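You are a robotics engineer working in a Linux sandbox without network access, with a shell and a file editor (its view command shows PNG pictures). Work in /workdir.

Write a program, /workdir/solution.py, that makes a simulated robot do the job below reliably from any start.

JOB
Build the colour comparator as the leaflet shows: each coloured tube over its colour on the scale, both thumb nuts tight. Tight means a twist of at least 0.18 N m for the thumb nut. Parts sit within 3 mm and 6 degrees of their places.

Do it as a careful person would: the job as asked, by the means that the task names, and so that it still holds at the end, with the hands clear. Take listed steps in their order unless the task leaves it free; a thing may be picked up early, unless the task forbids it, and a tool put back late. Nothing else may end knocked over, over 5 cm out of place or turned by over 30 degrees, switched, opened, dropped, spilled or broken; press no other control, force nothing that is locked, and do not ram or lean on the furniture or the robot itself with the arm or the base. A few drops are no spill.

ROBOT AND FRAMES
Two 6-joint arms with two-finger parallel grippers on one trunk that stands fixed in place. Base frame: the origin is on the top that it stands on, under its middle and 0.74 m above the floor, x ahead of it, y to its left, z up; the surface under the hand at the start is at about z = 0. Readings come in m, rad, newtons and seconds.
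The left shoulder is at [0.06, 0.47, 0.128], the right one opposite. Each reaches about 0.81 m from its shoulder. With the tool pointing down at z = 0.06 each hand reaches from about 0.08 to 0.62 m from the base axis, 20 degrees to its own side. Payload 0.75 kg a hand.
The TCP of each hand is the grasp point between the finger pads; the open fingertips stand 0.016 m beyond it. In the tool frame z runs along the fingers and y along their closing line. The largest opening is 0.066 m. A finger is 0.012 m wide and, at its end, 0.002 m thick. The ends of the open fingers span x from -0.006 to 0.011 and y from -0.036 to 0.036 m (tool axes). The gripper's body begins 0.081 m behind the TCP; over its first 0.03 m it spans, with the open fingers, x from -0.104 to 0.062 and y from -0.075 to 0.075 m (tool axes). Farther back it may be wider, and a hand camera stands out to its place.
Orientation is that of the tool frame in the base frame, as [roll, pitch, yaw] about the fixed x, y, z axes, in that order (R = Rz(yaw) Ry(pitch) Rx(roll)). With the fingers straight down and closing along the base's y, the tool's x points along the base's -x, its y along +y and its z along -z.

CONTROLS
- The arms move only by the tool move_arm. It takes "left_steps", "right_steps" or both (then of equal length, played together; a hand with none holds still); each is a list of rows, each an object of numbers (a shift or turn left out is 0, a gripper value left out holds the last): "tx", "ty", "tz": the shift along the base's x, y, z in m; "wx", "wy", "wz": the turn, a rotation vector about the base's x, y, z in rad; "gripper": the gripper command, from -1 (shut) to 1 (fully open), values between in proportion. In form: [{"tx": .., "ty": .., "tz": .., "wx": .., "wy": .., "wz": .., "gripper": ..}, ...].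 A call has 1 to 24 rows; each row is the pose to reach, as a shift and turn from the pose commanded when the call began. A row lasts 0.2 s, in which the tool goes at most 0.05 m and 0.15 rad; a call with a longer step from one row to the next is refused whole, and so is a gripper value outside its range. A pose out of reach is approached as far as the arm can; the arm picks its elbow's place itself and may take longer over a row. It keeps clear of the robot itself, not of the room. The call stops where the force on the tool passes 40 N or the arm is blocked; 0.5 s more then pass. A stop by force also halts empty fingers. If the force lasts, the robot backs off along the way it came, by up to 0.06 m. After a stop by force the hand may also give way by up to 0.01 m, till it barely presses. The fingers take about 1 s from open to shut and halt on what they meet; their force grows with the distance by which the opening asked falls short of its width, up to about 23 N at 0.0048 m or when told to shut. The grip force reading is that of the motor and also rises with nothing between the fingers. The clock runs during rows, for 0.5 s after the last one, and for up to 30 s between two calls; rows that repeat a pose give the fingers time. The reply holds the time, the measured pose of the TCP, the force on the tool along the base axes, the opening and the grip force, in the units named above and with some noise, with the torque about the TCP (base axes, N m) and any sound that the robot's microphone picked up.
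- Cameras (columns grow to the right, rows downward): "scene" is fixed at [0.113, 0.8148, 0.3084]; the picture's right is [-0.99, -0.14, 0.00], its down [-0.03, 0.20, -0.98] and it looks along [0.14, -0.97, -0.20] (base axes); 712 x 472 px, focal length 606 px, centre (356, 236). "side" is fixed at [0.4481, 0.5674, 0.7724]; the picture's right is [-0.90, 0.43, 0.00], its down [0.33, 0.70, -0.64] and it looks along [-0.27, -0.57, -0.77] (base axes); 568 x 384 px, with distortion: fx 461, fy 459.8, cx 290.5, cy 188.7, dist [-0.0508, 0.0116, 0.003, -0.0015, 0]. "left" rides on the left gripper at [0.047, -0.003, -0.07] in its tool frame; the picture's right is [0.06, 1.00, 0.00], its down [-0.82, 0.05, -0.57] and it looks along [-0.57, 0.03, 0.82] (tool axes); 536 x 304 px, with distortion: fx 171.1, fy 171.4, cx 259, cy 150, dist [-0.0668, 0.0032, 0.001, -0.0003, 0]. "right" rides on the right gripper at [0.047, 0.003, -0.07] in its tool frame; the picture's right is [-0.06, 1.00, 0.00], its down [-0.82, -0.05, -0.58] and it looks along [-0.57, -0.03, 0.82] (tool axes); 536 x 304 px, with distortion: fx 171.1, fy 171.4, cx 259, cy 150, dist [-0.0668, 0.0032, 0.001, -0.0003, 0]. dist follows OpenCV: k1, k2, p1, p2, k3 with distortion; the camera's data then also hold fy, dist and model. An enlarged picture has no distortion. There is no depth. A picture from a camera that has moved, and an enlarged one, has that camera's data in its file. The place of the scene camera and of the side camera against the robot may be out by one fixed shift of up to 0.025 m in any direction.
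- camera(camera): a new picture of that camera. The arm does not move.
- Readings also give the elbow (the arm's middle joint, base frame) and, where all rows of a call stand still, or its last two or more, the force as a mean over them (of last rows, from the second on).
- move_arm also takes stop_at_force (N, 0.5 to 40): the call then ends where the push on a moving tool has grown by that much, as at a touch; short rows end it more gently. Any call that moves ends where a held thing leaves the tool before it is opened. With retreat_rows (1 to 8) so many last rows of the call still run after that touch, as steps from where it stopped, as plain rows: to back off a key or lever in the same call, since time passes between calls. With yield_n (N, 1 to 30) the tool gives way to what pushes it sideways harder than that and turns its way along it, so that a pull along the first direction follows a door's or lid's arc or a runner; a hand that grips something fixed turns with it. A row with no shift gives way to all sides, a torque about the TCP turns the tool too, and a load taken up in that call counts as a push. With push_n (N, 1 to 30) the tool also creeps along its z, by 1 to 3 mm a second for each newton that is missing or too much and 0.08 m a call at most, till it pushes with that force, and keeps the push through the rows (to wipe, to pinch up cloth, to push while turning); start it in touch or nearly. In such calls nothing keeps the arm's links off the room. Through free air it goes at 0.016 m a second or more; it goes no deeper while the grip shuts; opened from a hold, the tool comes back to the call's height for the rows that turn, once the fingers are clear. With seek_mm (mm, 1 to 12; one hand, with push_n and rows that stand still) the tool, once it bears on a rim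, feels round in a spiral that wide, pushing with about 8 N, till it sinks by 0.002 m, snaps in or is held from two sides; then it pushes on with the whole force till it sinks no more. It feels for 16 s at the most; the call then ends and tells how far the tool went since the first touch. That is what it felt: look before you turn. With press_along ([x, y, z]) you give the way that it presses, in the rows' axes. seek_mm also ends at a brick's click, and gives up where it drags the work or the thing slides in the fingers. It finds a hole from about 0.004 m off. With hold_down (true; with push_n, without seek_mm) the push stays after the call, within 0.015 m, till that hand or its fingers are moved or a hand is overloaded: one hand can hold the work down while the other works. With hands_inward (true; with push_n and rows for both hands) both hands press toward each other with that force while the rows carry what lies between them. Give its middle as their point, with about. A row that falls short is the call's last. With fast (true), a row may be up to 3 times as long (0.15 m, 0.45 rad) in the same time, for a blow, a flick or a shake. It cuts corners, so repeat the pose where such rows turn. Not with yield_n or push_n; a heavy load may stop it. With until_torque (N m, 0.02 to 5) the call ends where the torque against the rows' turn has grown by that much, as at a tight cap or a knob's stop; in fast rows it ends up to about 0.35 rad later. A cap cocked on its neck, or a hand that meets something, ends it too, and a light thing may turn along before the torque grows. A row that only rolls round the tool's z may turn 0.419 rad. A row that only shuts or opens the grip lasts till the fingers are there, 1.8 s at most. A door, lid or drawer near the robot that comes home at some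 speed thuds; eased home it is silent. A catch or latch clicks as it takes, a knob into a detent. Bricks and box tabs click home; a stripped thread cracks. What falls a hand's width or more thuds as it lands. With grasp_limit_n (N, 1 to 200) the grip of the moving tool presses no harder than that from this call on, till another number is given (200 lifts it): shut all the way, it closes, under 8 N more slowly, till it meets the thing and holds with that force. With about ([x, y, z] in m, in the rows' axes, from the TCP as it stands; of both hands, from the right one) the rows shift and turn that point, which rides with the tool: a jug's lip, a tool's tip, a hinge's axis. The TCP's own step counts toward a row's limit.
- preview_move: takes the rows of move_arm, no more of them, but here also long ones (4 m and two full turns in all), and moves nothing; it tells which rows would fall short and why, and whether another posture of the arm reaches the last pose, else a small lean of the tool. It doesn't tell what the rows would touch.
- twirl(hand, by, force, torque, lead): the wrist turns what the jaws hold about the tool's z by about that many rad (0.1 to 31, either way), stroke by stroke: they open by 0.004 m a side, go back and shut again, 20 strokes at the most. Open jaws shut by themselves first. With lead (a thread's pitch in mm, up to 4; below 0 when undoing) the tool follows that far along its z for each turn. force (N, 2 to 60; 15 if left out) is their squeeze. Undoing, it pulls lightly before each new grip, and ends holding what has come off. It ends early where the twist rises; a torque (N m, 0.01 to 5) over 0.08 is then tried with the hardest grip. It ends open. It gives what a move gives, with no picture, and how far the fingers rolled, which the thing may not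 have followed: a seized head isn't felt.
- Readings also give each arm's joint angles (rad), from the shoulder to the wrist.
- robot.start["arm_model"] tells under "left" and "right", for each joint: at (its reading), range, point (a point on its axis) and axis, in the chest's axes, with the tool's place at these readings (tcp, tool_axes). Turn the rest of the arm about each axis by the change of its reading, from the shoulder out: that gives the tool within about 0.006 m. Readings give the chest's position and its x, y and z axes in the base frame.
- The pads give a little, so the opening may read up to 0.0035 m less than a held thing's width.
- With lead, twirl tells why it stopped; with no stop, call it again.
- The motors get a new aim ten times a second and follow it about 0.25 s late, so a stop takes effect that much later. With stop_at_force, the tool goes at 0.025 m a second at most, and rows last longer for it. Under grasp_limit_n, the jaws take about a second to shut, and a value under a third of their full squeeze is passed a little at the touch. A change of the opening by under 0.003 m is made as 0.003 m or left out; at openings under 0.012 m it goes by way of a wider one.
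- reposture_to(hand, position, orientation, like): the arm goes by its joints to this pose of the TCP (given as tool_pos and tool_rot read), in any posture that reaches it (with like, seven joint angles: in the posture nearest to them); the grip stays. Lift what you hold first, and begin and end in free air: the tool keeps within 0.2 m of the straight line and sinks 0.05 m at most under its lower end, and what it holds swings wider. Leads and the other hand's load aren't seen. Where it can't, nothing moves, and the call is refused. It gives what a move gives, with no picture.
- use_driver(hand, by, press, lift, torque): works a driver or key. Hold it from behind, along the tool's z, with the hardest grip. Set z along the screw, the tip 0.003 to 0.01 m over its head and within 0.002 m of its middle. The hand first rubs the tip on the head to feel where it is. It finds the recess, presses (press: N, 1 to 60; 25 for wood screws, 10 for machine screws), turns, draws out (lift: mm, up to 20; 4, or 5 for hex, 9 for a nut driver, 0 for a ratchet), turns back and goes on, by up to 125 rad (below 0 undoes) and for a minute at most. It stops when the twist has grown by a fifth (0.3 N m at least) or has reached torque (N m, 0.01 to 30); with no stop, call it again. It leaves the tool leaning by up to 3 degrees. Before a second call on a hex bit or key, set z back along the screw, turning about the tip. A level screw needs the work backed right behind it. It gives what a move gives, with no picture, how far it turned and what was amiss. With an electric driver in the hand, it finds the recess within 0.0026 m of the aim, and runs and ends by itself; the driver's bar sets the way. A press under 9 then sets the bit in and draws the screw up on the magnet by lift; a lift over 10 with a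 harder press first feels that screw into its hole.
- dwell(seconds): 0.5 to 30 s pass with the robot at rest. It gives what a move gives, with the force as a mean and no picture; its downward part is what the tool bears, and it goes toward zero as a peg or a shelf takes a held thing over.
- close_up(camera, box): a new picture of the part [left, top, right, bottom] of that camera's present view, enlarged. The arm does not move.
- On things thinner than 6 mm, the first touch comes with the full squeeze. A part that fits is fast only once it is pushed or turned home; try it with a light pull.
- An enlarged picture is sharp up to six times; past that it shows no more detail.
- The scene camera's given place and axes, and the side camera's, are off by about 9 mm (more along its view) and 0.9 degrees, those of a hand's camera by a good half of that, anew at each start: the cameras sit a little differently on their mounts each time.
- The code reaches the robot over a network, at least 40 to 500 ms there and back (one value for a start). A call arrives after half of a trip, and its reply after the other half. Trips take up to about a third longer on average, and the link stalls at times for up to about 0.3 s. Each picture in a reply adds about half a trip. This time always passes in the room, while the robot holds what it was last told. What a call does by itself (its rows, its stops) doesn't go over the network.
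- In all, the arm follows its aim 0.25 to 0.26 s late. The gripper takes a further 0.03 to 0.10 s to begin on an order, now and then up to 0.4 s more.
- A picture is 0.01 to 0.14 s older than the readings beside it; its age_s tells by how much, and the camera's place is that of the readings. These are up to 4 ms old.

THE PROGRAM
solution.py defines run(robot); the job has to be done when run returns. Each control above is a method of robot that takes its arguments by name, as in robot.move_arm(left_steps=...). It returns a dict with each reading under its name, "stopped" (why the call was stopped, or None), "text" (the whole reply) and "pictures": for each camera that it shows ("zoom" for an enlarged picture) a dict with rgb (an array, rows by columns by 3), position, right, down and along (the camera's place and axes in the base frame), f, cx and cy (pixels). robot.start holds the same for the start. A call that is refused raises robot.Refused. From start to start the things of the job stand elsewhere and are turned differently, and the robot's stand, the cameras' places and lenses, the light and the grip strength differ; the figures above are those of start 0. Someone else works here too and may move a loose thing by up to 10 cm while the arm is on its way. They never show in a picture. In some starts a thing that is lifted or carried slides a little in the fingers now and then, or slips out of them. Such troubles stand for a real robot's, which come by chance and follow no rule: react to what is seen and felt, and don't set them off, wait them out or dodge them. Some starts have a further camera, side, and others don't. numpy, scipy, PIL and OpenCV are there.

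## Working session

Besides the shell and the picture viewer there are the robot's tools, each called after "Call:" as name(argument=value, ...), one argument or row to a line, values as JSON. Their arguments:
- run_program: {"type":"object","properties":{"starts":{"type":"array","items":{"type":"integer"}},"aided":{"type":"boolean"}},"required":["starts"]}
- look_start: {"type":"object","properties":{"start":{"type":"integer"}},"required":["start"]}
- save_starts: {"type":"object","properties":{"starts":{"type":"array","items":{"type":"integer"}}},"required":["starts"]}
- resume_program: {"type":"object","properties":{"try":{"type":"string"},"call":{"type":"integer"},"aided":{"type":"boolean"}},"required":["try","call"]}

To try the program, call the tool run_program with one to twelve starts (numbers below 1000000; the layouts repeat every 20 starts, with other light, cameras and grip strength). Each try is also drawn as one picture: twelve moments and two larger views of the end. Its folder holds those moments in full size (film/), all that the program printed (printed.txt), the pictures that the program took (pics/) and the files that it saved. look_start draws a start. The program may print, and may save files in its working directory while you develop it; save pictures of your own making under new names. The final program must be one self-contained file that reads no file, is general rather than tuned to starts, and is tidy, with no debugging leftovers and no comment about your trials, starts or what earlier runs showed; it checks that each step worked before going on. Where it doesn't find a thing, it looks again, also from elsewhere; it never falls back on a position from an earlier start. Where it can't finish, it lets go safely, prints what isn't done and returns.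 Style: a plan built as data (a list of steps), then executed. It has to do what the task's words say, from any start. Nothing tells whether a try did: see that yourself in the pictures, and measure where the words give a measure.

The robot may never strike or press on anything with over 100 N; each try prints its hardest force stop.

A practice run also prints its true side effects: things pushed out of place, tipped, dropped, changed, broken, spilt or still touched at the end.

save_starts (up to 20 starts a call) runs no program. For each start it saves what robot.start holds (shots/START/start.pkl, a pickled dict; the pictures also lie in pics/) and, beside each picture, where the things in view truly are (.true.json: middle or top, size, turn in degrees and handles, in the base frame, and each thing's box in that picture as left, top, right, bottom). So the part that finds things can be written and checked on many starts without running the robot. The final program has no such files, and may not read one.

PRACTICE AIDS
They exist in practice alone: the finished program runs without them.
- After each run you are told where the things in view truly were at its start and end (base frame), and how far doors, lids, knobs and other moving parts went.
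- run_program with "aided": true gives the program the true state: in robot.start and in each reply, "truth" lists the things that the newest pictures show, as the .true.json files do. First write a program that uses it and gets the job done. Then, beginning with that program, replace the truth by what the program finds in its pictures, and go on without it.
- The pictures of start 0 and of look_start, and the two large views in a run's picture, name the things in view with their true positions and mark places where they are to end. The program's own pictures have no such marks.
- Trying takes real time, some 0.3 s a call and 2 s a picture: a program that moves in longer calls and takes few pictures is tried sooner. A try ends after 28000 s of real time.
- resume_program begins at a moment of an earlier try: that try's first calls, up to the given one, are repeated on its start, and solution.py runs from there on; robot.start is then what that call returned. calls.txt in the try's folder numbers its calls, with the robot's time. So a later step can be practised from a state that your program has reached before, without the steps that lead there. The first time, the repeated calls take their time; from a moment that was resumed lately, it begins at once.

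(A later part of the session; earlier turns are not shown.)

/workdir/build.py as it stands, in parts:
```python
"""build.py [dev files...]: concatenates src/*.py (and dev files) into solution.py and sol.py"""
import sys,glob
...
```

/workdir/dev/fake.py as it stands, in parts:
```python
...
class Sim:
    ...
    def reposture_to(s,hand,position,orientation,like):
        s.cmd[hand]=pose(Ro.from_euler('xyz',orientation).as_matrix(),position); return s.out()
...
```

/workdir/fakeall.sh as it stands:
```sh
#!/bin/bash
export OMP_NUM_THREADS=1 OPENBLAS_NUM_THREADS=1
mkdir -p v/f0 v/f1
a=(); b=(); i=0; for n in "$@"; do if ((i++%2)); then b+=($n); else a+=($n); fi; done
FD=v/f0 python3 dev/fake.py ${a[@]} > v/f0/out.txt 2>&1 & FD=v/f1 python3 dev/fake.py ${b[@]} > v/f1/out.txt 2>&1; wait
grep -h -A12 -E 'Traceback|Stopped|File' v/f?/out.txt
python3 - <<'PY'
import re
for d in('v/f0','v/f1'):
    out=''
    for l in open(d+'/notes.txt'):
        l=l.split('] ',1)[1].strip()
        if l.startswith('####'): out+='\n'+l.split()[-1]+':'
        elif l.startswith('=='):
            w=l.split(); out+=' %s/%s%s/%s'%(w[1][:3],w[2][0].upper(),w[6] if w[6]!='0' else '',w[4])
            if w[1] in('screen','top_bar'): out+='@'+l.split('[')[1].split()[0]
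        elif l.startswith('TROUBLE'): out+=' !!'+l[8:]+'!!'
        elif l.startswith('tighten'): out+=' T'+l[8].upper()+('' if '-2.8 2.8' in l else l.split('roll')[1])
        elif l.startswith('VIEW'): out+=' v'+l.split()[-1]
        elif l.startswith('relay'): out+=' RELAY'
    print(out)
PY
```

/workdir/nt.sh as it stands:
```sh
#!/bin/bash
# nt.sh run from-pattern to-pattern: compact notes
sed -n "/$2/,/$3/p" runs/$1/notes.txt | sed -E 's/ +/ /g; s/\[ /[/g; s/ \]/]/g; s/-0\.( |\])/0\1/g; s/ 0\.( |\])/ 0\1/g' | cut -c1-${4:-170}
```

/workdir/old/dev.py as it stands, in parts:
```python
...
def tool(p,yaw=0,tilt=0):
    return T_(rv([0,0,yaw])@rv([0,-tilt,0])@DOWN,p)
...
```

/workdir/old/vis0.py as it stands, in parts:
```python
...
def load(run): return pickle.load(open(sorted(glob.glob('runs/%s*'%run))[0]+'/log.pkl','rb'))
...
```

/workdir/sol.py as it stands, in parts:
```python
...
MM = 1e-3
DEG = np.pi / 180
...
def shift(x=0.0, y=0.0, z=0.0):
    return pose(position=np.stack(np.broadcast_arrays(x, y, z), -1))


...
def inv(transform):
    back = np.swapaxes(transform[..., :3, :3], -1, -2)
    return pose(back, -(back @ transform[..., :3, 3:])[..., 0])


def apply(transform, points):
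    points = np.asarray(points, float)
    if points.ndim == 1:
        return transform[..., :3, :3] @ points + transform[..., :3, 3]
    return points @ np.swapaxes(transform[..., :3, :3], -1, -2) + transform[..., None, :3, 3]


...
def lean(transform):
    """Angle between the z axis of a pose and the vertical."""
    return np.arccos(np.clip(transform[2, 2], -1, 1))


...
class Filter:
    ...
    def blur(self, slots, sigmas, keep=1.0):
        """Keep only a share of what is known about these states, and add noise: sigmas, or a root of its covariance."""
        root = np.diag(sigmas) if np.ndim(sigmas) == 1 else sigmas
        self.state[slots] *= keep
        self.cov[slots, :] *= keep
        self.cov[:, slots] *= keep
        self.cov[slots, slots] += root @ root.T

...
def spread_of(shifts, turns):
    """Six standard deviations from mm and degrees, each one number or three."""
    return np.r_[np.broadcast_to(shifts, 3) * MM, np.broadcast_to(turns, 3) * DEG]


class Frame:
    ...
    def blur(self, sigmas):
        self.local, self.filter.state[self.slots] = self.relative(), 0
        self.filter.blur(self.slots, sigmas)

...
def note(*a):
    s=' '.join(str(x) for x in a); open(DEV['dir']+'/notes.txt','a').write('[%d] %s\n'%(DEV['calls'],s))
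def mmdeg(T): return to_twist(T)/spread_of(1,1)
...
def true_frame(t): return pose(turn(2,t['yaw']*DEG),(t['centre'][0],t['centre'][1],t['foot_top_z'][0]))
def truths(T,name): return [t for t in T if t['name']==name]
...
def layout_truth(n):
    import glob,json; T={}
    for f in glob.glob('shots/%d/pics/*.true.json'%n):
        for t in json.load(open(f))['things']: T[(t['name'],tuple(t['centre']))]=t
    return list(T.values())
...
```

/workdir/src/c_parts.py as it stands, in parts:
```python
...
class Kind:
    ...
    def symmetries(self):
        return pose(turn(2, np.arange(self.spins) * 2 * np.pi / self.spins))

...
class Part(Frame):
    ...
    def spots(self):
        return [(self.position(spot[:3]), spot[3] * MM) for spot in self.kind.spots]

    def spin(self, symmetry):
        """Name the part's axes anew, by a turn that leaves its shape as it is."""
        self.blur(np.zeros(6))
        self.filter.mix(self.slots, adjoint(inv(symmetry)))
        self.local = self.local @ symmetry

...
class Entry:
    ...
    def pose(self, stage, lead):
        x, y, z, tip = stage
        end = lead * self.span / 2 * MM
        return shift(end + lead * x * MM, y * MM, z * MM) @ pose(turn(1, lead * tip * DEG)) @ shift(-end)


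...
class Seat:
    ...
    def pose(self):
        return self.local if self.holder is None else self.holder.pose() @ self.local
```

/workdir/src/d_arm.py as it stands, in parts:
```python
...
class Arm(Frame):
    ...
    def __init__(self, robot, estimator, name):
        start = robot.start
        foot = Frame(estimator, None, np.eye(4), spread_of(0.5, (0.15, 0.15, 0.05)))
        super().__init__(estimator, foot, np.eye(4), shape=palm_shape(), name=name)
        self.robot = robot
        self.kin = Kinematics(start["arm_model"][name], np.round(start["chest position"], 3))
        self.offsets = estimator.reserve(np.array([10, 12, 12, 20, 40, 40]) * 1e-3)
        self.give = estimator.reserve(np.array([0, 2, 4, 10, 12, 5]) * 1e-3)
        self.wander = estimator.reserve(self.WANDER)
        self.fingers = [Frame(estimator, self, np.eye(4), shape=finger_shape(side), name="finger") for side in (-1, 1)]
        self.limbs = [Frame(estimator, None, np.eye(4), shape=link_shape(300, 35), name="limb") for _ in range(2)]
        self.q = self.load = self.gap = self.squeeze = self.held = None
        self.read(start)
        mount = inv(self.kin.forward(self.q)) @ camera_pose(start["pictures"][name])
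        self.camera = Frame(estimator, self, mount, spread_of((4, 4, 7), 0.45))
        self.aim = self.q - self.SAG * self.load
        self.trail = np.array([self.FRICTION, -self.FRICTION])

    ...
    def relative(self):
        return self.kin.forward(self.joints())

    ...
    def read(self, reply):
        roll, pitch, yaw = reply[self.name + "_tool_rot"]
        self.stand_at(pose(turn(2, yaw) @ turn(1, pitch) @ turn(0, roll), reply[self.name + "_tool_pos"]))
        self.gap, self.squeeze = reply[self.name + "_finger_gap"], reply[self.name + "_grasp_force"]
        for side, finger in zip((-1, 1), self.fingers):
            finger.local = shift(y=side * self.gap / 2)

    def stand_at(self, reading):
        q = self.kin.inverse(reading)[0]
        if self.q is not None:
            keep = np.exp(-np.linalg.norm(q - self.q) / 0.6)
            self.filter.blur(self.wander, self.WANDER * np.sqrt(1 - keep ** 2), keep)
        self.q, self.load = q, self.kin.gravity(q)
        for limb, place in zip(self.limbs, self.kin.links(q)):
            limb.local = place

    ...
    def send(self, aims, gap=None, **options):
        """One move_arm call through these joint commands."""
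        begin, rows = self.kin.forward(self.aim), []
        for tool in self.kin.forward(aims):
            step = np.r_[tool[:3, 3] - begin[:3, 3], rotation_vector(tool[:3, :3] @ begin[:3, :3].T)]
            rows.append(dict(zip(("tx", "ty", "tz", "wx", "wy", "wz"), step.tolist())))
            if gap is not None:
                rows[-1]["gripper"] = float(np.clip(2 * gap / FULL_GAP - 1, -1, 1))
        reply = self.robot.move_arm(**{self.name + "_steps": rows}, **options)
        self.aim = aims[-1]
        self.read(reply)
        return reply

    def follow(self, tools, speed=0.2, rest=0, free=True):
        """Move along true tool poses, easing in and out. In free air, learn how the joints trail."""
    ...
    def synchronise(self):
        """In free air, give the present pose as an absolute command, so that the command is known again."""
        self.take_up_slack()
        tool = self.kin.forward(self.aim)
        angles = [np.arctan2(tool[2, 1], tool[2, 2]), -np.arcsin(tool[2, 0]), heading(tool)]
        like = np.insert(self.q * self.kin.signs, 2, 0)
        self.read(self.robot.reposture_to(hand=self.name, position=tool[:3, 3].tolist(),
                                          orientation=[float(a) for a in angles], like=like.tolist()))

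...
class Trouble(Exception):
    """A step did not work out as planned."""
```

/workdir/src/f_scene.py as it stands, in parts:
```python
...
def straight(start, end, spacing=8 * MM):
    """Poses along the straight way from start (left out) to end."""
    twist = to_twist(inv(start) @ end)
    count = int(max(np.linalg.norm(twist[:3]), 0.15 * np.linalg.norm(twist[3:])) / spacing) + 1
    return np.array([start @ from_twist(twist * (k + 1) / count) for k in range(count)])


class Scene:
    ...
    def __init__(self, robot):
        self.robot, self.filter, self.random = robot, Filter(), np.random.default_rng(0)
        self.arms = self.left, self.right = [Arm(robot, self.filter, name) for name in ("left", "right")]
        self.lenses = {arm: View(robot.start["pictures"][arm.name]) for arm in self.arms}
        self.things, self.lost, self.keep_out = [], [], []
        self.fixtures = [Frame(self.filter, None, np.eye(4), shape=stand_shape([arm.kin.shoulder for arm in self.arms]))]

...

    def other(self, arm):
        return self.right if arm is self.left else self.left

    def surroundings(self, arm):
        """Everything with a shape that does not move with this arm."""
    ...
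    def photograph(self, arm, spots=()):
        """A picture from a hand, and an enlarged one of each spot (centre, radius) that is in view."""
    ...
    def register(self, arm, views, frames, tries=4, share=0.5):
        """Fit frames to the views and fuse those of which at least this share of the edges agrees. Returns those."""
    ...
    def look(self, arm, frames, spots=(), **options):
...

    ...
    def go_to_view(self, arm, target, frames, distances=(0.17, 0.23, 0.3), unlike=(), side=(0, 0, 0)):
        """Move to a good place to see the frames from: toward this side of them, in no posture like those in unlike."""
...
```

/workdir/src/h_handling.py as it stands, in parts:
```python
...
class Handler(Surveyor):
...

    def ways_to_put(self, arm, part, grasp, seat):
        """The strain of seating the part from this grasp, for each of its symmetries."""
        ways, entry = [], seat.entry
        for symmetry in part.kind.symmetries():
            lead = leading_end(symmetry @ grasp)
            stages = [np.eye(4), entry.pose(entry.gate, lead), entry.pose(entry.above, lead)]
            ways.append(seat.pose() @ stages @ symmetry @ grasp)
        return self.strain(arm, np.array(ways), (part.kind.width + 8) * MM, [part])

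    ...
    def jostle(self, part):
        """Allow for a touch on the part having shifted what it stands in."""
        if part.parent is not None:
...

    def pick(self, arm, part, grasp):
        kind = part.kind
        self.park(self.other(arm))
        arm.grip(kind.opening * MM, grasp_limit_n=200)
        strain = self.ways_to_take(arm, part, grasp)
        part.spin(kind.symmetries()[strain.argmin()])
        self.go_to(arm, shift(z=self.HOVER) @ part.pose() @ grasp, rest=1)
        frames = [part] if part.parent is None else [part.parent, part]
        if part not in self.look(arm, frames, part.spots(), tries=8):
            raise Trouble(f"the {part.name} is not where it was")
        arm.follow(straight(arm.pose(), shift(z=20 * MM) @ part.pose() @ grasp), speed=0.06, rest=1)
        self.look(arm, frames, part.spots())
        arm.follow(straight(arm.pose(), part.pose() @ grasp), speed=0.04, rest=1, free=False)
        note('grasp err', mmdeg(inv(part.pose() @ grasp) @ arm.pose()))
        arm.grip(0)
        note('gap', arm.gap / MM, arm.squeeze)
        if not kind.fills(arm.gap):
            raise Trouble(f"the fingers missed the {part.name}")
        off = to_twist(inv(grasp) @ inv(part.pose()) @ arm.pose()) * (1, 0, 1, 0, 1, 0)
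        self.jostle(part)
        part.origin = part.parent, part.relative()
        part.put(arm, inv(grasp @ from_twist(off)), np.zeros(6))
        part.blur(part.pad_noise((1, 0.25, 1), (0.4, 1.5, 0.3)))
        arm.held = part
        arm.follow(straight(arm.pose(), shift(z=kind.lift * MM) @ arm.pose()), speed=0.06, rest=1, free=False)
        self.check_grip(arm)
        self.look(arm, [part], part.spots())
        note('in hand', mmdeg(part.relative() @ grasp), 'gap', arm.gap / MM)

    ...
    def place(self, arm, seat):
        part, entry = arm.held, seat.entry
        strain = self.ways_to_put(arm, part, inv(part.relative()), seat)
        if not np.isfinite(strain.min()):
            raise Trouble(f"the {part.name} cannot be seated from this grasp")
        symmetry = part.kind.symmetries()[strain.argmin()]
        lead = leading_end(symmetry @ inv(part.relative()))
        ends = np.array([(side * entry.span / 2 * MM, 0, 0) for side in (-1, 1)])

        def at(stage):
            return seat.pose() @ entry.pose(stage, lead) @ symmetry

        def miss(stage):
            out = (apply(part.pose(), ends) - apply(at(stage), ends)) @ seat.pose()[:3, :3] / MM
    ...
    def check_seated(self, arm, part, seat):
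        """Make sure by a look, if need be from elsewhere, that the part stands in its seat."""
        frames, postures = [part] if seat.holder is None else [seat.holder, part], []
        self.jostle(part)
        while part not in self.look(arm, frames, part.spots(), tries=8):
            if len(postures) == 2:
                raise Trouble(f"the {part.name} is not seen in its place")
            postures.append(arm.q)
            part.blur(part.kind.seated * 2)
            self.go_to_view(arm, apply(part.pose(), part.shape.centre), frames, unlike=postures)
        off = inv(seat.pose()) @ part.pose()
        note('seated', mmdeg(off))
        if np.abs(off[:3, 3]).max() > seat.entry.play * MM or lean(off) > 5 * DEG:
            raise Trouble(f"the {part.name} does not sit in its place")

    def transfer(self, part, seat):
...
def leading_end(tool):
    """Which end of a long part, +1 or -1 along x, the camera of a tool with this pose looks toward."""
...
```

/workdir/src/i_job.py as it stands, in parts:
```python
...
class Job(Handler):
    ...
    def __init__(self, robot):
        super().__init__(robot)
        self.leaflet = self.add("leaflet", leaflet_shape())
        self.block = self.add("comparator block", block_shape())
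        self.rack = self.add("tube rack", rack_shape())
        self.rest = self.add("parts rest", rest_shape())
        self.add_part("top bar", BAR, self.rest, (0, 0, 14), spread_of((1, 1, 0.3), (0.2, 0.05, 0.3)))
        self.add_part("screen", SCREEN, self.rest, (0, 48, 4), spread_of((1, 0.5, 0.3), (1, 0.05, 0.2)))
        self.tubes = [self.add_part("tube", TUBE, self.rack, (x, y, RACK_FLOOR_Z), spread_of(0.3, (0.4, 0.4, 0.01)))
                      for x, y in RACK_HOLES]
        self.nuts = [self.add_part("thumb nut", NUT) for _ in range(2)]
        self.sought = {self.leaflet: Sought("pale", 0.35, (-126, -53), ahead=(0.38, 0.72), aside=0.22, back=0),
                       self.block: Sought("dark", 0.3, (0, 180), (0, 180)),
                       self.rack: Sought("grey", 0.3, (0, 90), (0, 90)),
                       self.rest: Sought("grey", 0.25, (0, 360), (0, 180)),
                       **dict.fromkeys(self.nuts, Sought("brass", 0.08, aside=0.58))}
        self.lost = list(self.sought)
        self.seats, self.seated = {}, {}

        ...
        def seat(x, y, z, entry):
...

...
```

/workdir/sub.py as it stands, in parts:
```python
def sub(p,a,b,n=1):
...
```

View /workdir/v/a.png

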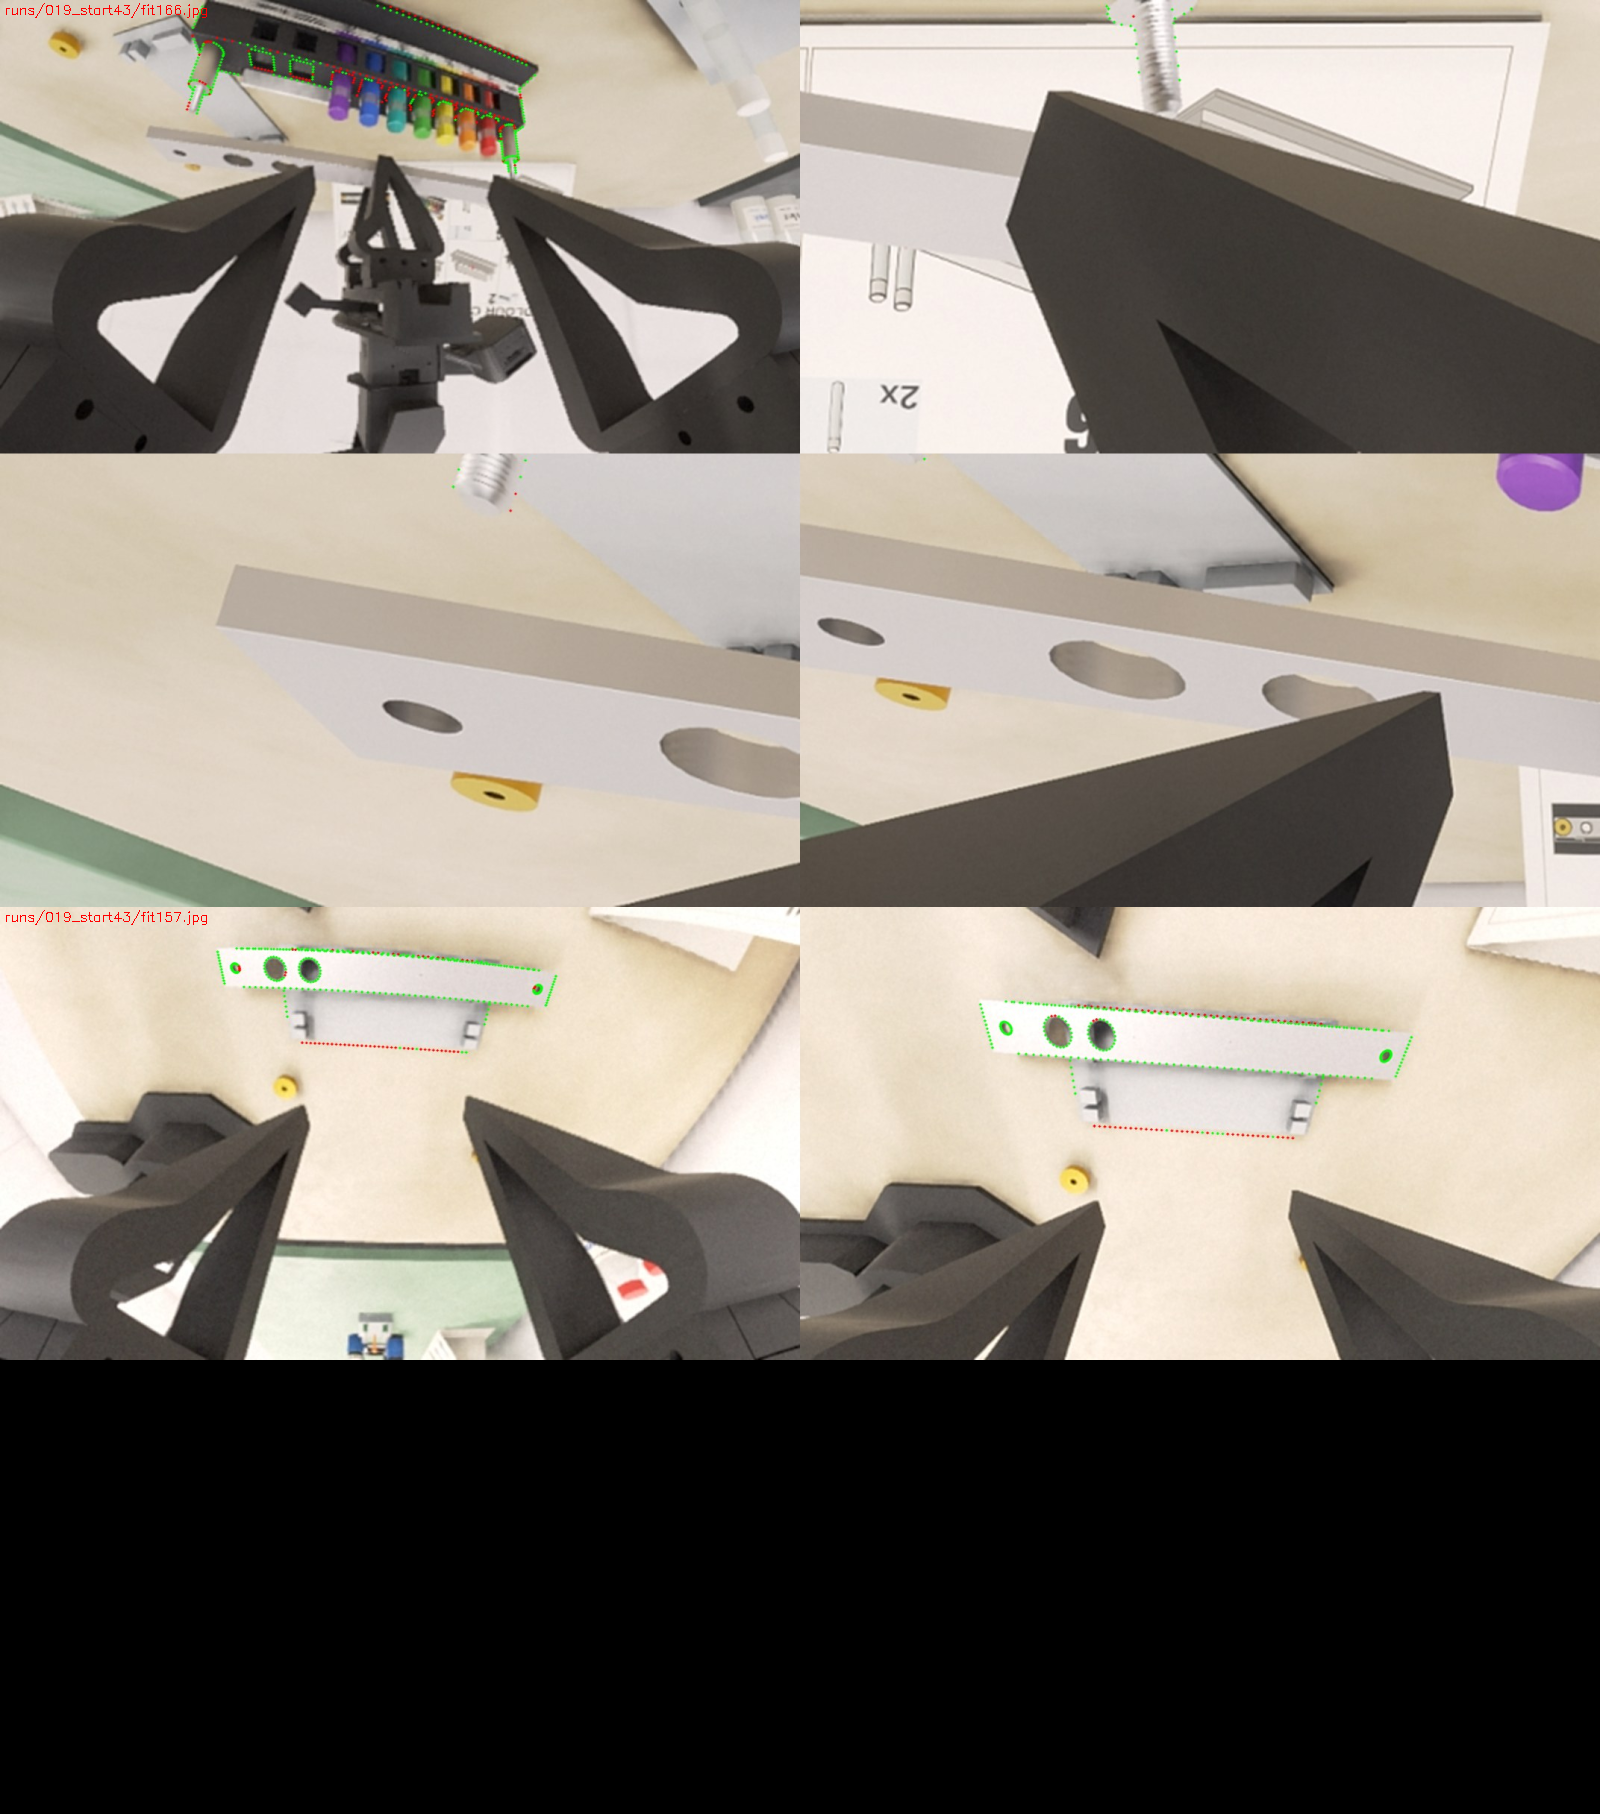

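```bash
cd /workdir && cat > t8.py <<'EOF'
import pickle,numpy as np
L=pickle.load(open('runs/019_start43/log.pkl','rb'))
for i in list(range(509,600,6)):
    r=L[i][2]; print(i,L[i][0],r.get('t'),r.get('left_tool_pos'),r.get('left_tool_rot'),r.get('left_joint angles'))
for i in (513,567,600,670,840,960,1398):
    r=L[i][2]
    for j in range(i,i+12):
        if j<len(L) and L[j][2].get('truth'):
            print(j,[(t['name'],t['centre'],t['yaw'],t['tilt']) for t in L[j][2]['truth'] if t['name'] in('comparator block','top bar','parts rest')]); break
EOF
python3 t8.py | cut -c1-300
```

```text
509 move_arm 693.2 [0.2987, 0.4133, 0.2518] [3.122, 0.033, 2.925] [0.25, -0.394, 0.0, 1.887, -0.019, 1.618, 0.031]
515 close_up None None None None
521 close_up None None None None
527 camera None None None None
533 camera None None None None
539 camera None None None None
545 move_arm 732.8 [0.1753, -0.0165, 0.1958] [-3.101, 0.71, 2.968] [1.595, 0.353, 0.0, 1.358, -0.716, 1.33, 1.55]
551 move_arm 737.6 [0.1753, -0.0165, 0.1956] [-3.103, 0.709, 2.969] [1.595, 0.353, 0.0, 1.358, -0.716, 1.33, 1.55]
557 move_arm 743.0 [0.1752, -0.0164, 0.1952] [-3.103, 0.709, 2.969] [1.595, 0.353, 0.0, 1.358, -0.716, 1.33, 1.55]
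563 move_arm 748.6 [0.1752, -0.0164, 0.195] [-3.103, 0.709, 2.969] [1.595, 0.354, 0.0, 1.358, -0.716, 1.33, 1.55]
569 close_up None None None None
575 close_up None None None None
581 close_up None None None None
587 camera None None None None
593 camera None None None None
599 camera None None None None
513 [('comparator block', [0.279, -0.042, 0.057], -118.0, 0), ('top bar', [0.276, -0.038, 0.139], -118.0, 1), ('parts rest', [0.313, -0.259, 0.01], 179.0, 0)]
567 [('comparator block', [0.279, -0.042, 0.057], -118.0, 0), ('top bar', [0.276, -0.042, 0.125], -117.0, 1), ('parts rest', [0.313, -0.259, 0.01], 179.0, 0)]
600 [('comparator block', [0.279, -0.041, 0.057], -118.0, 0), ('top bar', [0.278, -0.041, 0.119], -117.0, 0), ('parts rest', [0.313, -0.259, 0.01], 179.0, 0)]
670 [('comparator block', [0.279, -0.041, 0.057], -118.0, 0), ('top bar', [0.277, -0.041, 0.123], -117.0, 1), ('parts rest', [0.313, -0.259, 0.01], 179.0, 0)]
840 [('comparator block', [0.279, -0.041, 0.057], -118.0, 0), ('top bar', [0.277, -0.04, 0.119], -116.0, 0), ('parts rest', [0.313, -0.259, 0.01], 179.0, 0)]
960 [('comparator block', [0.28, -0.04, 0.057], -118.0, 0), ('top bar', [0.277, -0.038, 0.098], -118.0, 0), ('parts rest', [0.313, -0.259, 0.01], 179.0, 0)]
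1398 [('comparator block', [0.276, -0.042, 0.057], -118.0, 0), ('top bar', [0.274, -0.039, 0.097], -118.0, 0), ('parts rest', [0.313, -0.259, 0.01], 179.0, 0)]
```

```bash
cd /workdir && cat > t8.py <<'EOF'
import pickle,numpy as np,sys
run,side,a,b=sys.argv[1],sys.argv[2],int(sys.argv[3]),int(sys.argv[4])
L=pickle.load(open('runs/'+run+'/log.pkl','rb')); cmd=0
for i in range(a,b):
    n,k,r=L[i]
    if n!='move_arm': continue
    row=k[side+'_steps'][-1]; cmd-=row['wz']
    print(i,'dcmd %.3f g %s'%(-row['wz'],row.get('gripper')),'q5 %.3f'%r[side+'_joint angles'][6],'M',r[side+'_moment'],'F',r[side+'_ft_force'],'gap',r[side+'_finger_gap'],r[side+'_grasp_force'],(r['stopped'] or '')[:20])
EOF
python3 t8.py 019_start42 left 716 738; python3 t8.py 019_start42 right 579 592
```

```text
716 dcmd 0.002 g None q5 2.517 M [0.06, -0.01, 0.01] F [1.1, -1.1, 0.4] gap 0.0378 0.0 
719 dcmd -0.000 g -1.0 q5 2.515 M [0.07, 0.0, 0.03] F [0.3, -2.2, 0.7] gap 0.0251 22.5 
720 dcmd 0.030 g None q5 2.513 M [0.21, -0.04, 0.15] F [2.3, -6.4, 1.1] gap 0.0251 22.8 
721 dcmd 0.030 g None q5 2.475 M [-0.18, -0.17, 0.17] F [-3.9, 6.5, -0.7] gap 0.0251 23.0 
722 dcmd 0.030 g None q5 2.445 M [0.03, -0.1, 0.15] F [-2.2, 2.7, 0.6] gap 0.0251 22.4 
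723 dcmd 0.030 g None q5 2.416 M [-0.01, -0.16, 0.12] F [-1.7, 3.1, 0.5] gap 0.0249 23.2 
724 dcmd 0.030 g None q5 2.379 M [0.16, -0.06, 0.12] F [1.5, -3.0, 0.4] gap 0.0249 23.1 
725 dcmd 0.030 g None q5 2.346 M [0.22, -0.06, 0.11] F [1.6, -3.2, 1.3] gap 0.0246 23.1 
726 dcmd 0.030 g None q5 2.314 M [0.18, -0.03, 0.11] F [2.3, -3.0, 0.3] gap 0.0244 23.3 
727 dcmd 0.030 g None q5 2.272 M [0.26, 0.01, -0.09] F [2.6, -3.3, 0.7] gap 0.024 22.8 
728 dcmd 0.030 g None q5 2.244 M [0.2, -0.02, 0.0] F [0.1, -0.6, 0.4] gap 0.0238 23.0 
729 dcmd 0.030 g None q5 2.215 M [0.11, -0.09, 0.02] F [-0.9, 0.2, 0.3] gap 0.0235 22.8 
730 dcmd 0.030 g None q5 2.196 M [0.09, -0.13, 0.07] F [-0.3, 0.3, 0.3] gap 0.0233 23.1 
731 dcmd 0.030 g None q5 2.171 M [-0.26, -0.21, 0.13] F [-6.3, 8.8, 0.0] gap 0.0233 23.0 
732 dcmd 0.030 g None q5 2.152 M [0.09, 0.1, 0.24] F [-1.1, -0.2, 0.0] gap 0.0233 23.6 
733 dcmd 0.030 g None q5 2.126 M [0.2, 0.15, 0.24] F [2.2, -6.3, 3.1] gap 0.0231 22.7 
734 dcmd 0.030 g None q5 2.103 M [0.26, 0.16, 0.29] F [2.2, -5.0, 2.6] gap 0.0233 23.6 
735 dcmd 0.030 g None q5 2.072 M [0.24, 0.2, 0.3] F [2.9, -5.8, 2.9] gap 0.0233 23.0 
736 dcmd 0.030 g None q5 2.044 M [0.28, 0.17, 0.3] F [2.6, -6.2, 3.4] gap 0.0233 23.2 
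737 dcmd -0.036 g None q5 2.042 M [0.22, 0.07, 0.03] F [1.0, -1.1, 0.4] gap 0.0233 23.3 
579 dcmd -0.003 g None q5 -2.334 M [-0.12, 0.06, 0.04] F [0.4, -0.4, -0.4] gap 0.0378 0.1 
582 dcmd -0.000 g -1.0 q5 -2.328 M [-0.05, 0.15, -0.02] F [0.3, -0.5, -0.1] gap 0.0242 23.0 
583 dcmd 0.030 g None q5 -2.302 M [-0.14, 0.08, -0.04] F [0.8, 0.6, 0.0] gap 0.024 22.9 
584 dcmd 0.030 g None q5 -2.276 M [-0.12, 0.12, -0.01] F [1.1, -0.8, -0.3] gap 0.0238 23.1 
585 dcmd 0.030 g None q5 -2.250 M [0.02, -0.22, 0.02] F [0.8, -2.1, 0.3] gap 0.0235 22.5 
586 dcmd 0.030 g None q5 -2.224 M [-0.1, 0.16, 0.13] F [1.2, 0.8, 1.7] gap 0.0233 22.7 
587 dcmd 0.030 g None q5 -2.203 M [-0.14, 0.13, 0.16] F [1.0, 1.4, 1.2] gap 0.0233 22.7 
588 dcmd 0.030 g None q5 -2.173 M [0.09, 0.1, 0.19] F [1.4, -0.1, 0.3] gap 0.0233 23.2 
589 dcmd 0.030 g None q5 -2.143 M [-0.01, 0.05, 0.25] F [1.1, 0.5, -0.4] gap 0.0233 22.6 
590 dcmd 0.030 g None q5 -2.128 M [-0.02, -0.08, 0.31] F [1.0, -0.8, -0.8] gap 0.0233 22.7 
591 dcmd -0.036 g None q5 -2.126 M [0.19, 0.03, 0.0] F [0.8, -0.8, -0.1] gap 0.0233 23.0 
```

```bash
cd /workdir && cat > t8.py <<'EOF'
from sol import *
for n in range(20):
    T=layout_truth(n); b=truths(T,'top bar'); r=truths(T,'parts rest'); s=truths(T,'milky screen')
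    if b and r: 
        F=inv(true_frame(b[0])); print(n,(apply(F,r[0]['centre'])/MM)[:2],r[0]['yaw']-b[0]['yaw'],(apply(F,s[0]['centre'])/MM)[:2] if s else '',end=' | ')
print()
L=pickle.load(open('runs/019_start43/log.pkl','rb')); last=None
for i,(n,k,r) in enumerate(L[:510]):
    for t in r.get('truth') or []:
        if t['name']=='top bar' and (t['centre'],t['yaw'])!=last: last=(t['centre'],t['yaw']); print(i,last)
EOF
python3 t8.py; ./nt.sh 019_start43 'STEP stand the screen' 'in hand' 200; grep -n "parts rest" runs/019_start43/notes.txt | head -5 | cut -c1-260
```

```text
1 [-0.15 22.02] 0.0 [-0.51 48.04] | 2 [ 0.4 23. ] 0.0 [-0.16 48.01] | 3 [-0.4 23. ] 0.0 [-0.84 47.99] | 4 [ 0. 23.] 0.0 [ 0. 48.] | 5 [ 0. 23.] 0.0 [ 0. 48.] | 6 [-0.48 22.84] 0.0 [-0.21 47.54] | 13 [-0.82 23.07] 0.0 [ 0.11 48.37] | 15 [-0.73 22.46] 0.0 [-0.48 47.76] | 16 [-0.31 22.09] 0.0 [-0.04 48.26] | 17 [-1. 22.] 0.0 [-1. 48.] | 19 [ 1.07 22.18] 0.0 [ 0.8  48.25] | 
0 ([0.313, -0.233, 0.018], 179.0)
83 ([0.313, -0.235, 0.018], 179.0)
504 ([0.313, -0.237, 0.018], 179.0)
505 ([0.312, -0.238, 0.041], 179.0)
508 ([0.275, -0.039, 0.139], -118.0)
[72] STEP stand the screen in its slot
[72] == screen right strain 1.7 tilt 0 at [2. 0 53.]
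[77] fit 28 0.2s parts rest 0.87/0.78/70 d[-0.1 -5.1 0.2 -0.2 0 0.1] | screen 0.77/0.77/198 d[0.3 3.5 0.5 1. -0.1 0]
[81] fit 29 0.1s parts rest 0.95/0.89/73 d[-0.1 -0.5 0.1 0 0 0] | screen 0.58/0.49/196 d[0.2 0.1 0.2 0 0 0]
[82] grasp err [0.32 -0.82 0.07 0.26 0.16 0.22]
[83] gap 1.7 33.6
[87] fit 30 0.0s screen 0.81/0.58/169 d[-0.3 0.1 0.3 0.2 0.2 -0.1]
[87] in hand [-0.53 -0.04 -0.97 -0.19 0.01 0.06] gap 1.7
30:[51] match parts rest 0.76 [ 308. -236.  180.]
31:[51] match parts rest 0.39 [ 232. -284.    0.]
32:[51] match parts rest 0.36 [ 384. -284.    0.]
33:[55] fit 17 0.4s parts rest 0.59/0.51/164 d[-1.2  1.5 -3.5  0.1 -0.  -0.7] | top bar 0.97/0.96/532 d[-1.1  0.7 -3.   0.1 -0.1 -0.7] | screen 0.62/0.30/274 d[-0.5  2.1 -3.3  0.8 -0.1 -1.2]
34:[55] fit 18 0.4s parts rest 0.12/0.34/26 d[ 3.7  1.8 -1.9 -0.2  0.3 -1.2] | top bar 0.79/0.47/540 d[ 1.7 -0.8 -2.1 -0.1  0.4 -0.6] | screen 0.09/0.04/238 d[ 6.9  2.4 -2.1 -2.   0.3 -1.4]
```

```bash
cd /workdir && cat > ag.py <<'EOF'
"""ag.py runs...: distribution of the agreement of fits by thing"""
import sys,pickle,collections,numpy as np
np.set_printoptions(precision=2,suppress=True,linewidth=200)
D=collections.defaultdict(list)
for run in sys.argv[1:]:
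    for r in pickle.load(open(run+'/fits.pkl','rb')):
        for i,a in zip(r['frames'],r['ag']):
            n=r['places'][i][0]; n='tube' if n.endswith(' tube') else n
            if a[2]>=8: D[n].append((a[0],a[1],run[-7:],r['n']))
for n,v in D.items():
    A=np.array([x[:2] for x in v]); print('%-17s'%n,len(v),np.percentile(A[:,0],[1,5,15,50,90]),np.percentile(A[:,1],[1,5,15,50,90]),' '.join('%s:%d'%x[2:] for x in sorted(v)[:4]))
EOF
python3 ag.py runs/019_start4{0,1,2}; sed -n '/STEP set a thumb nut on the right/,/TROUBLE/p' runs/019_start43/notes.txt | tail -8 | sed -E 's/ +/ /g'
```

```text
finger            60 [0.88 0.94 0.97 1.   1.  ] [0.76 0.87 0.95 1.   1.  ] start42:9 start40:8 start42:10 start41:13
comparator block  203 [0.44 0.65 0.73 0.85 0.94] [0.23 0.38 0.58 0.75 0.87] start42:134 start40:3 start41:3 start42:151
tube rack         42 [0.41 0.46 0.86 0.94 0.99] [0.24 0.28 0.75 0.86 0.99] start40:14 start42:15 start41:15 start40:15
parts rest        21 [0.01 0.07 0.58 0.82 0.95] [0.16 0.2  0.25 0.69 0.89] start42:18 start40:18 start41:18 start42:17
top bar           22 [0.79 0.8  0.94 0.95 0.99] [0.46 0.47 0.81 0.92 0.96] start42:18 start40:18 start41:18 start42:139
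screen            37 [0.01 0.07 0.77 0.87 0.93] [0.02 0.03 0.35 0.8  0.94] start41:18 start42:18 start40:18 start41:27
thumb nut         64 [0.75 0.78 0.89 0.93 0.98] [0.8  0.81 0.84 0.91 0.96] start42:187 start42:184 start42:161 start42:158
tube              83 [0.6  0.78 0.8  0.86 0.92] [0.63 0.69 0.72 0.83 0.89] start42:103 start42:83 start40:69 start42:52
long cell         17 [0.6  0.66 0.7  0.79 0.85] [0.52 0.54 0.55 0.7  0.76] start42:242 start42:230 start42:217 start42:231
[1191] fit 451 0.2s comparator block 0.51/0.48/350 d[ 1.1 0.3 0.4 0. -0.1 0.9]
[1191] fit 452 0.0s thumb nut 0.82/0.76/62 d[ 0.8 -0. 0.2 0. -0.2 0. ]
[1191] miss (0, 0, 11, 0) [-0.55 -1.85 0.57 -0.55 -1.85 0.57] lean 0.4
[1193] miss (0, 0, 11, 0) [-1.23 -0.38 0.1 -1.23 -0.38 0.1 ] lean 0.1
[1194] fit 453 0.0s comparator block 0.83/0.46/135 d[-1.1 -0.1 0.2 -0. 0. -0.9]
[1196] fit 454 0.1s comparator block 0.49/0.53/351 d[ 0. 0.1 0.4 0. -0.2 0.2]
[1196] fit 455 0.3s comparator block 0.49/0.48/350 d[ 0.2 0.2 0.5 0. -0.1 0.5]
[1196] TROUBLE the comparator block is not where it was
```

```bash
cd /workdir && cat sub.py && cat > e1.py <<'EOF'
from sub import sub
f='src/d_arm.py'
sub(f,"""        self.q = self.load = self.gap = self.squeeze = self.held = None
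        self.read(start)
""","""        self.q = self.load = self.gap = self.held = self.partner = None
        self.read(start)
""")
sub(f,"""        self.gap, self.squeeze = reply[self.name + "_finger_gap"], reply[self.name + "_grasp_force"]
""","""        self.gap = reply[self.name + "_finger_gap"]
""")
sub(f,"""    def stand_at(self, reading):""","""    def read_both(self, reply):
        \"\"\"An arm at rest creeps, so its readings count as well.\"\"\"
        self.read(reply)
        self.partner.read(reply)

    def stand_at(self, reading):""")
sub(f,"""        self.aim = aims[-1]
        self.read(reply)
""","""        self.aim = aims[-1]
        self.read_both(reply)
""")
sub(f,"""        self.read(self.robot.reposture_to(hand=self.name, position=tool[:3, 3].tolist(),
                                          orientation=[float(a) for a in angles], like=like.tolist()))""",
"""        self.read_both(self.robot.reposture_to(hand=self.name, position=tool[:3, 3].tolist(),
                                               orientation=[float(a) for a in angles], like=like.tolist()))""")
f='src/f_scene.py'
sub(f,"""        self.lenses = {""","""        self.left.partner, self.right.partner = self.right, self.left
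        self.lenses = {""")
sub(f,"""    def other(self, arm):
        return self.right if arm is self.left else self.left

""","")
import re,glob
for f in glob.glob('src/*.py')+['dev/fake.py']:
    s=open(f).read(); s=re.sub(r'(self|S)\.other\(arm\)','arm.partner',s); open(f,'w').write(s)
f='src/h_handling.py'
sub(f,"note('gap', arm.gap / MM, arm.squeeze)","note('gap', arm.gap / MM)")
sub(f,"""        frames = [part] if part.parent is None else [part.parent, part]
        if part not in self.look(arm, frames, part.spots(), tries=8):
            raise Trouble(f"the {part.name} is not where it was")
        arm.follow(straight(arm.pose(), shift(z=20 * MM) @ part.pose() @ grasp), speed=0.06, rest=1)
        self.look(arm, frames, part.spots())
""","""        self.aim_at(arm, part)
        arm.follow(straight(arm.pose(), shift(z=20 * MM) @ part.pose() @ grasp), speed=0.06, rest=1)
        self.aim_at(arm, part)
""")
sub(f,"""    def pick(self, arm, part, grasp):""","""    def spot(self, arm, part):
        \"\"\"Look at a standing part and its holder, allowing for a small shift. Tells whether it was seen.\"\"\"
        views = self.photograph(arm, part.spots())
        frames = [part] if part.parent is None else [part.parent, part]
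        if part in self.register(arm, views, frames, 8, share=0.6):
            return True
        for frame in frames:
            frame.blur(part.kind.seated * 1.5 if frame is part else spread_of((2.5, 2.5, 0), (0, 0, 0.8)))
        return part in self.register(arm, views, frames, 16)

    def aim_at(self, arm, part):
        if not self.spot(arm, part):
            raise Trouble(f"the {part.name} is not where it was")

    def pick(self, arm, part, grasp):""")
sub(f,"""    def ways_to_put(self, arm, part, grasp, seat):
        \"\"\"The strain of seating the part from this grasp, for each of its symmetries.\"\"\"
        ways, entry = [], seat.entry
        for symmetry in part.kind.symmetries():
            lead = leading_end(symmetry @ grasp)
            stages = [np.eye(4), entry""","""    def ways_to_put(self, arm, part, grasp, seat, short=0):
        \"\"\"The strain of seating the part from this grasp, or of ending so much short, for each of its symmetries.\"\"\"
        ways, entry = [], seat.entry
        for symmetry in part.kind.symmetries():
            lead = leading_end(symmetry @ grasp)
            stages = [shift(z=short), entry""")
sub(f,"""        strain = self.ways_to_put(arm, part, inv(part.relative()), seat)
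        if not np.isfinite(strain.min()):
            raise Trouble(f"the {part.name} cannot be seated from this grasp")
""","""        for short in np.array([0, 2, 4, 6]) * MM:
            strain = self.ways_to_put(arm, part, inv(part.relative()), seat, short)
            if np.isfinite(strain.min()):
                break
        else:
            raise Trouble(f"the {part.name} cannot be seated from this grasp")
        note('short', short / MM, 'strain %.1f' % strain.min())
""")
sub(f,"""        frames, postures = [part] if seat.holder is None else [seat.holder, part], []
        self.jostle(part)
        while part not in self.look(arm, frames, part.spots(), tries=8):
            if len(postures) == 2:
                raise Trouble(f"the {part.name} is not seen in its place")
            postures.append(arm.q)
            part.blur(part.kind.seated * 2)
            self.go_to_view(arm, apply(part.pose(), part.shape.centre), frames, unlike=postures)
        off = inv(seat.pose()) @ part.pose()
        note('seated', mmdeg(off))
        if np.abs(off[:3, 3]).max() > seat.entry.play * MM or lean(off) > 5 * DEG:
            raise Trouble(f"the {part.name} does not sit in its place")
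""","""        postures = []
        self.jostle(part)
        while not (self.spot(arm, part) and seat.holds(part)):
            note('not seated', mmdeg(inv(seat.pose()) @ part.pose()))
            if len(postures) == 2:
                raise Trouble(f"the {part.name} is not seen in its place")
            postures.append(arm.q)
            part.blur(part.kind.seated)
            self.go_to_view(arm, apply(part.pose(), part.shape.centre), part.with_holder(), unlike=postures)
        note('seated', mmdeg(inv(seat.pose()) @ part.pose()))
""")
sub(f,"""        frames = [part] if part.parent is None else [part.parent, part]
        if part in self.register(arm, views, frames, 8, share=0.6):""","""        frames = part.with_holder()
        if part in self.register(arm, views, frames, 8, share=0.6):""")
f='src/c_parts.py'
sub(f,"""    def spin(self, symmetry):""","""    def with_holder(self):
        return [self] if self.parent is None else [self.parent, self]

    def spin(self, symmetry):""")
sub(f,"""        return self.local if self.holder is None else self.holder.pose() @ self.local
""","""        return self.local if self.holder is None else self.holder.pose() @ self.local

    def holds(self, part):
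        off = inv(self.pose()) @ part.pose()
        return max(np.hypot(*off[:2, 3]), off[2, 3], -off[2, 3] / 2) < self.entry.play * MM and lean(off) < 5 * DEG
""")
f='src/i_job.py'
sub(f,"""spread_of((1, 1, 0.3), (0.2, 0.05, 0.3)))""","""spread_of(0.3, (0.2, 0.05, 0.1)))""")
sub(f,"""spread_of((1, 0.5, 0.3), (1, 0.05, 0.2)))""","""spread_of(0.3, (1, 0.05, 0.1)))""")
EOF
python3 e1.py && python3 build.py main && grep -n "other(" src/*.py; ./fakeall.sh 0 1
```

```text
def sub(p,a,b,n=1):
    p=p if '/' in p else 'src/'+p
    s=open(p).read(); assert s.count(a)>=1,(p,a); assert n!=1 or s.count(a)==1,('multiple',p,a); open(p,'w').write(s.replace(a,b))

0: v8 v1 scr/R/1.7@2. red/L/1.7 ora/L/1.7 yel/L/1.7 gre/L/1.8 tea/L15/1.9 blu/L15/1.9 pur/L15/2.0 top/R/1.2@-2. thu/R15/2.0 TL thu/R/1.7 TR lon/L30/1.4 lon/L45/3.0

1: v8 v3 scr/R/1.7@2. red/L/1.7 ora/L/1.7 yel/L/1.7 gre/L/1.7 tea/L/1.9 blu/L15/1.9 pur/L15/1.9 top/R/1.2@-2. thu/R15/2.0 TL thu/R/1.7 TR lon/L30/1.5 lon/R45/2.6
```

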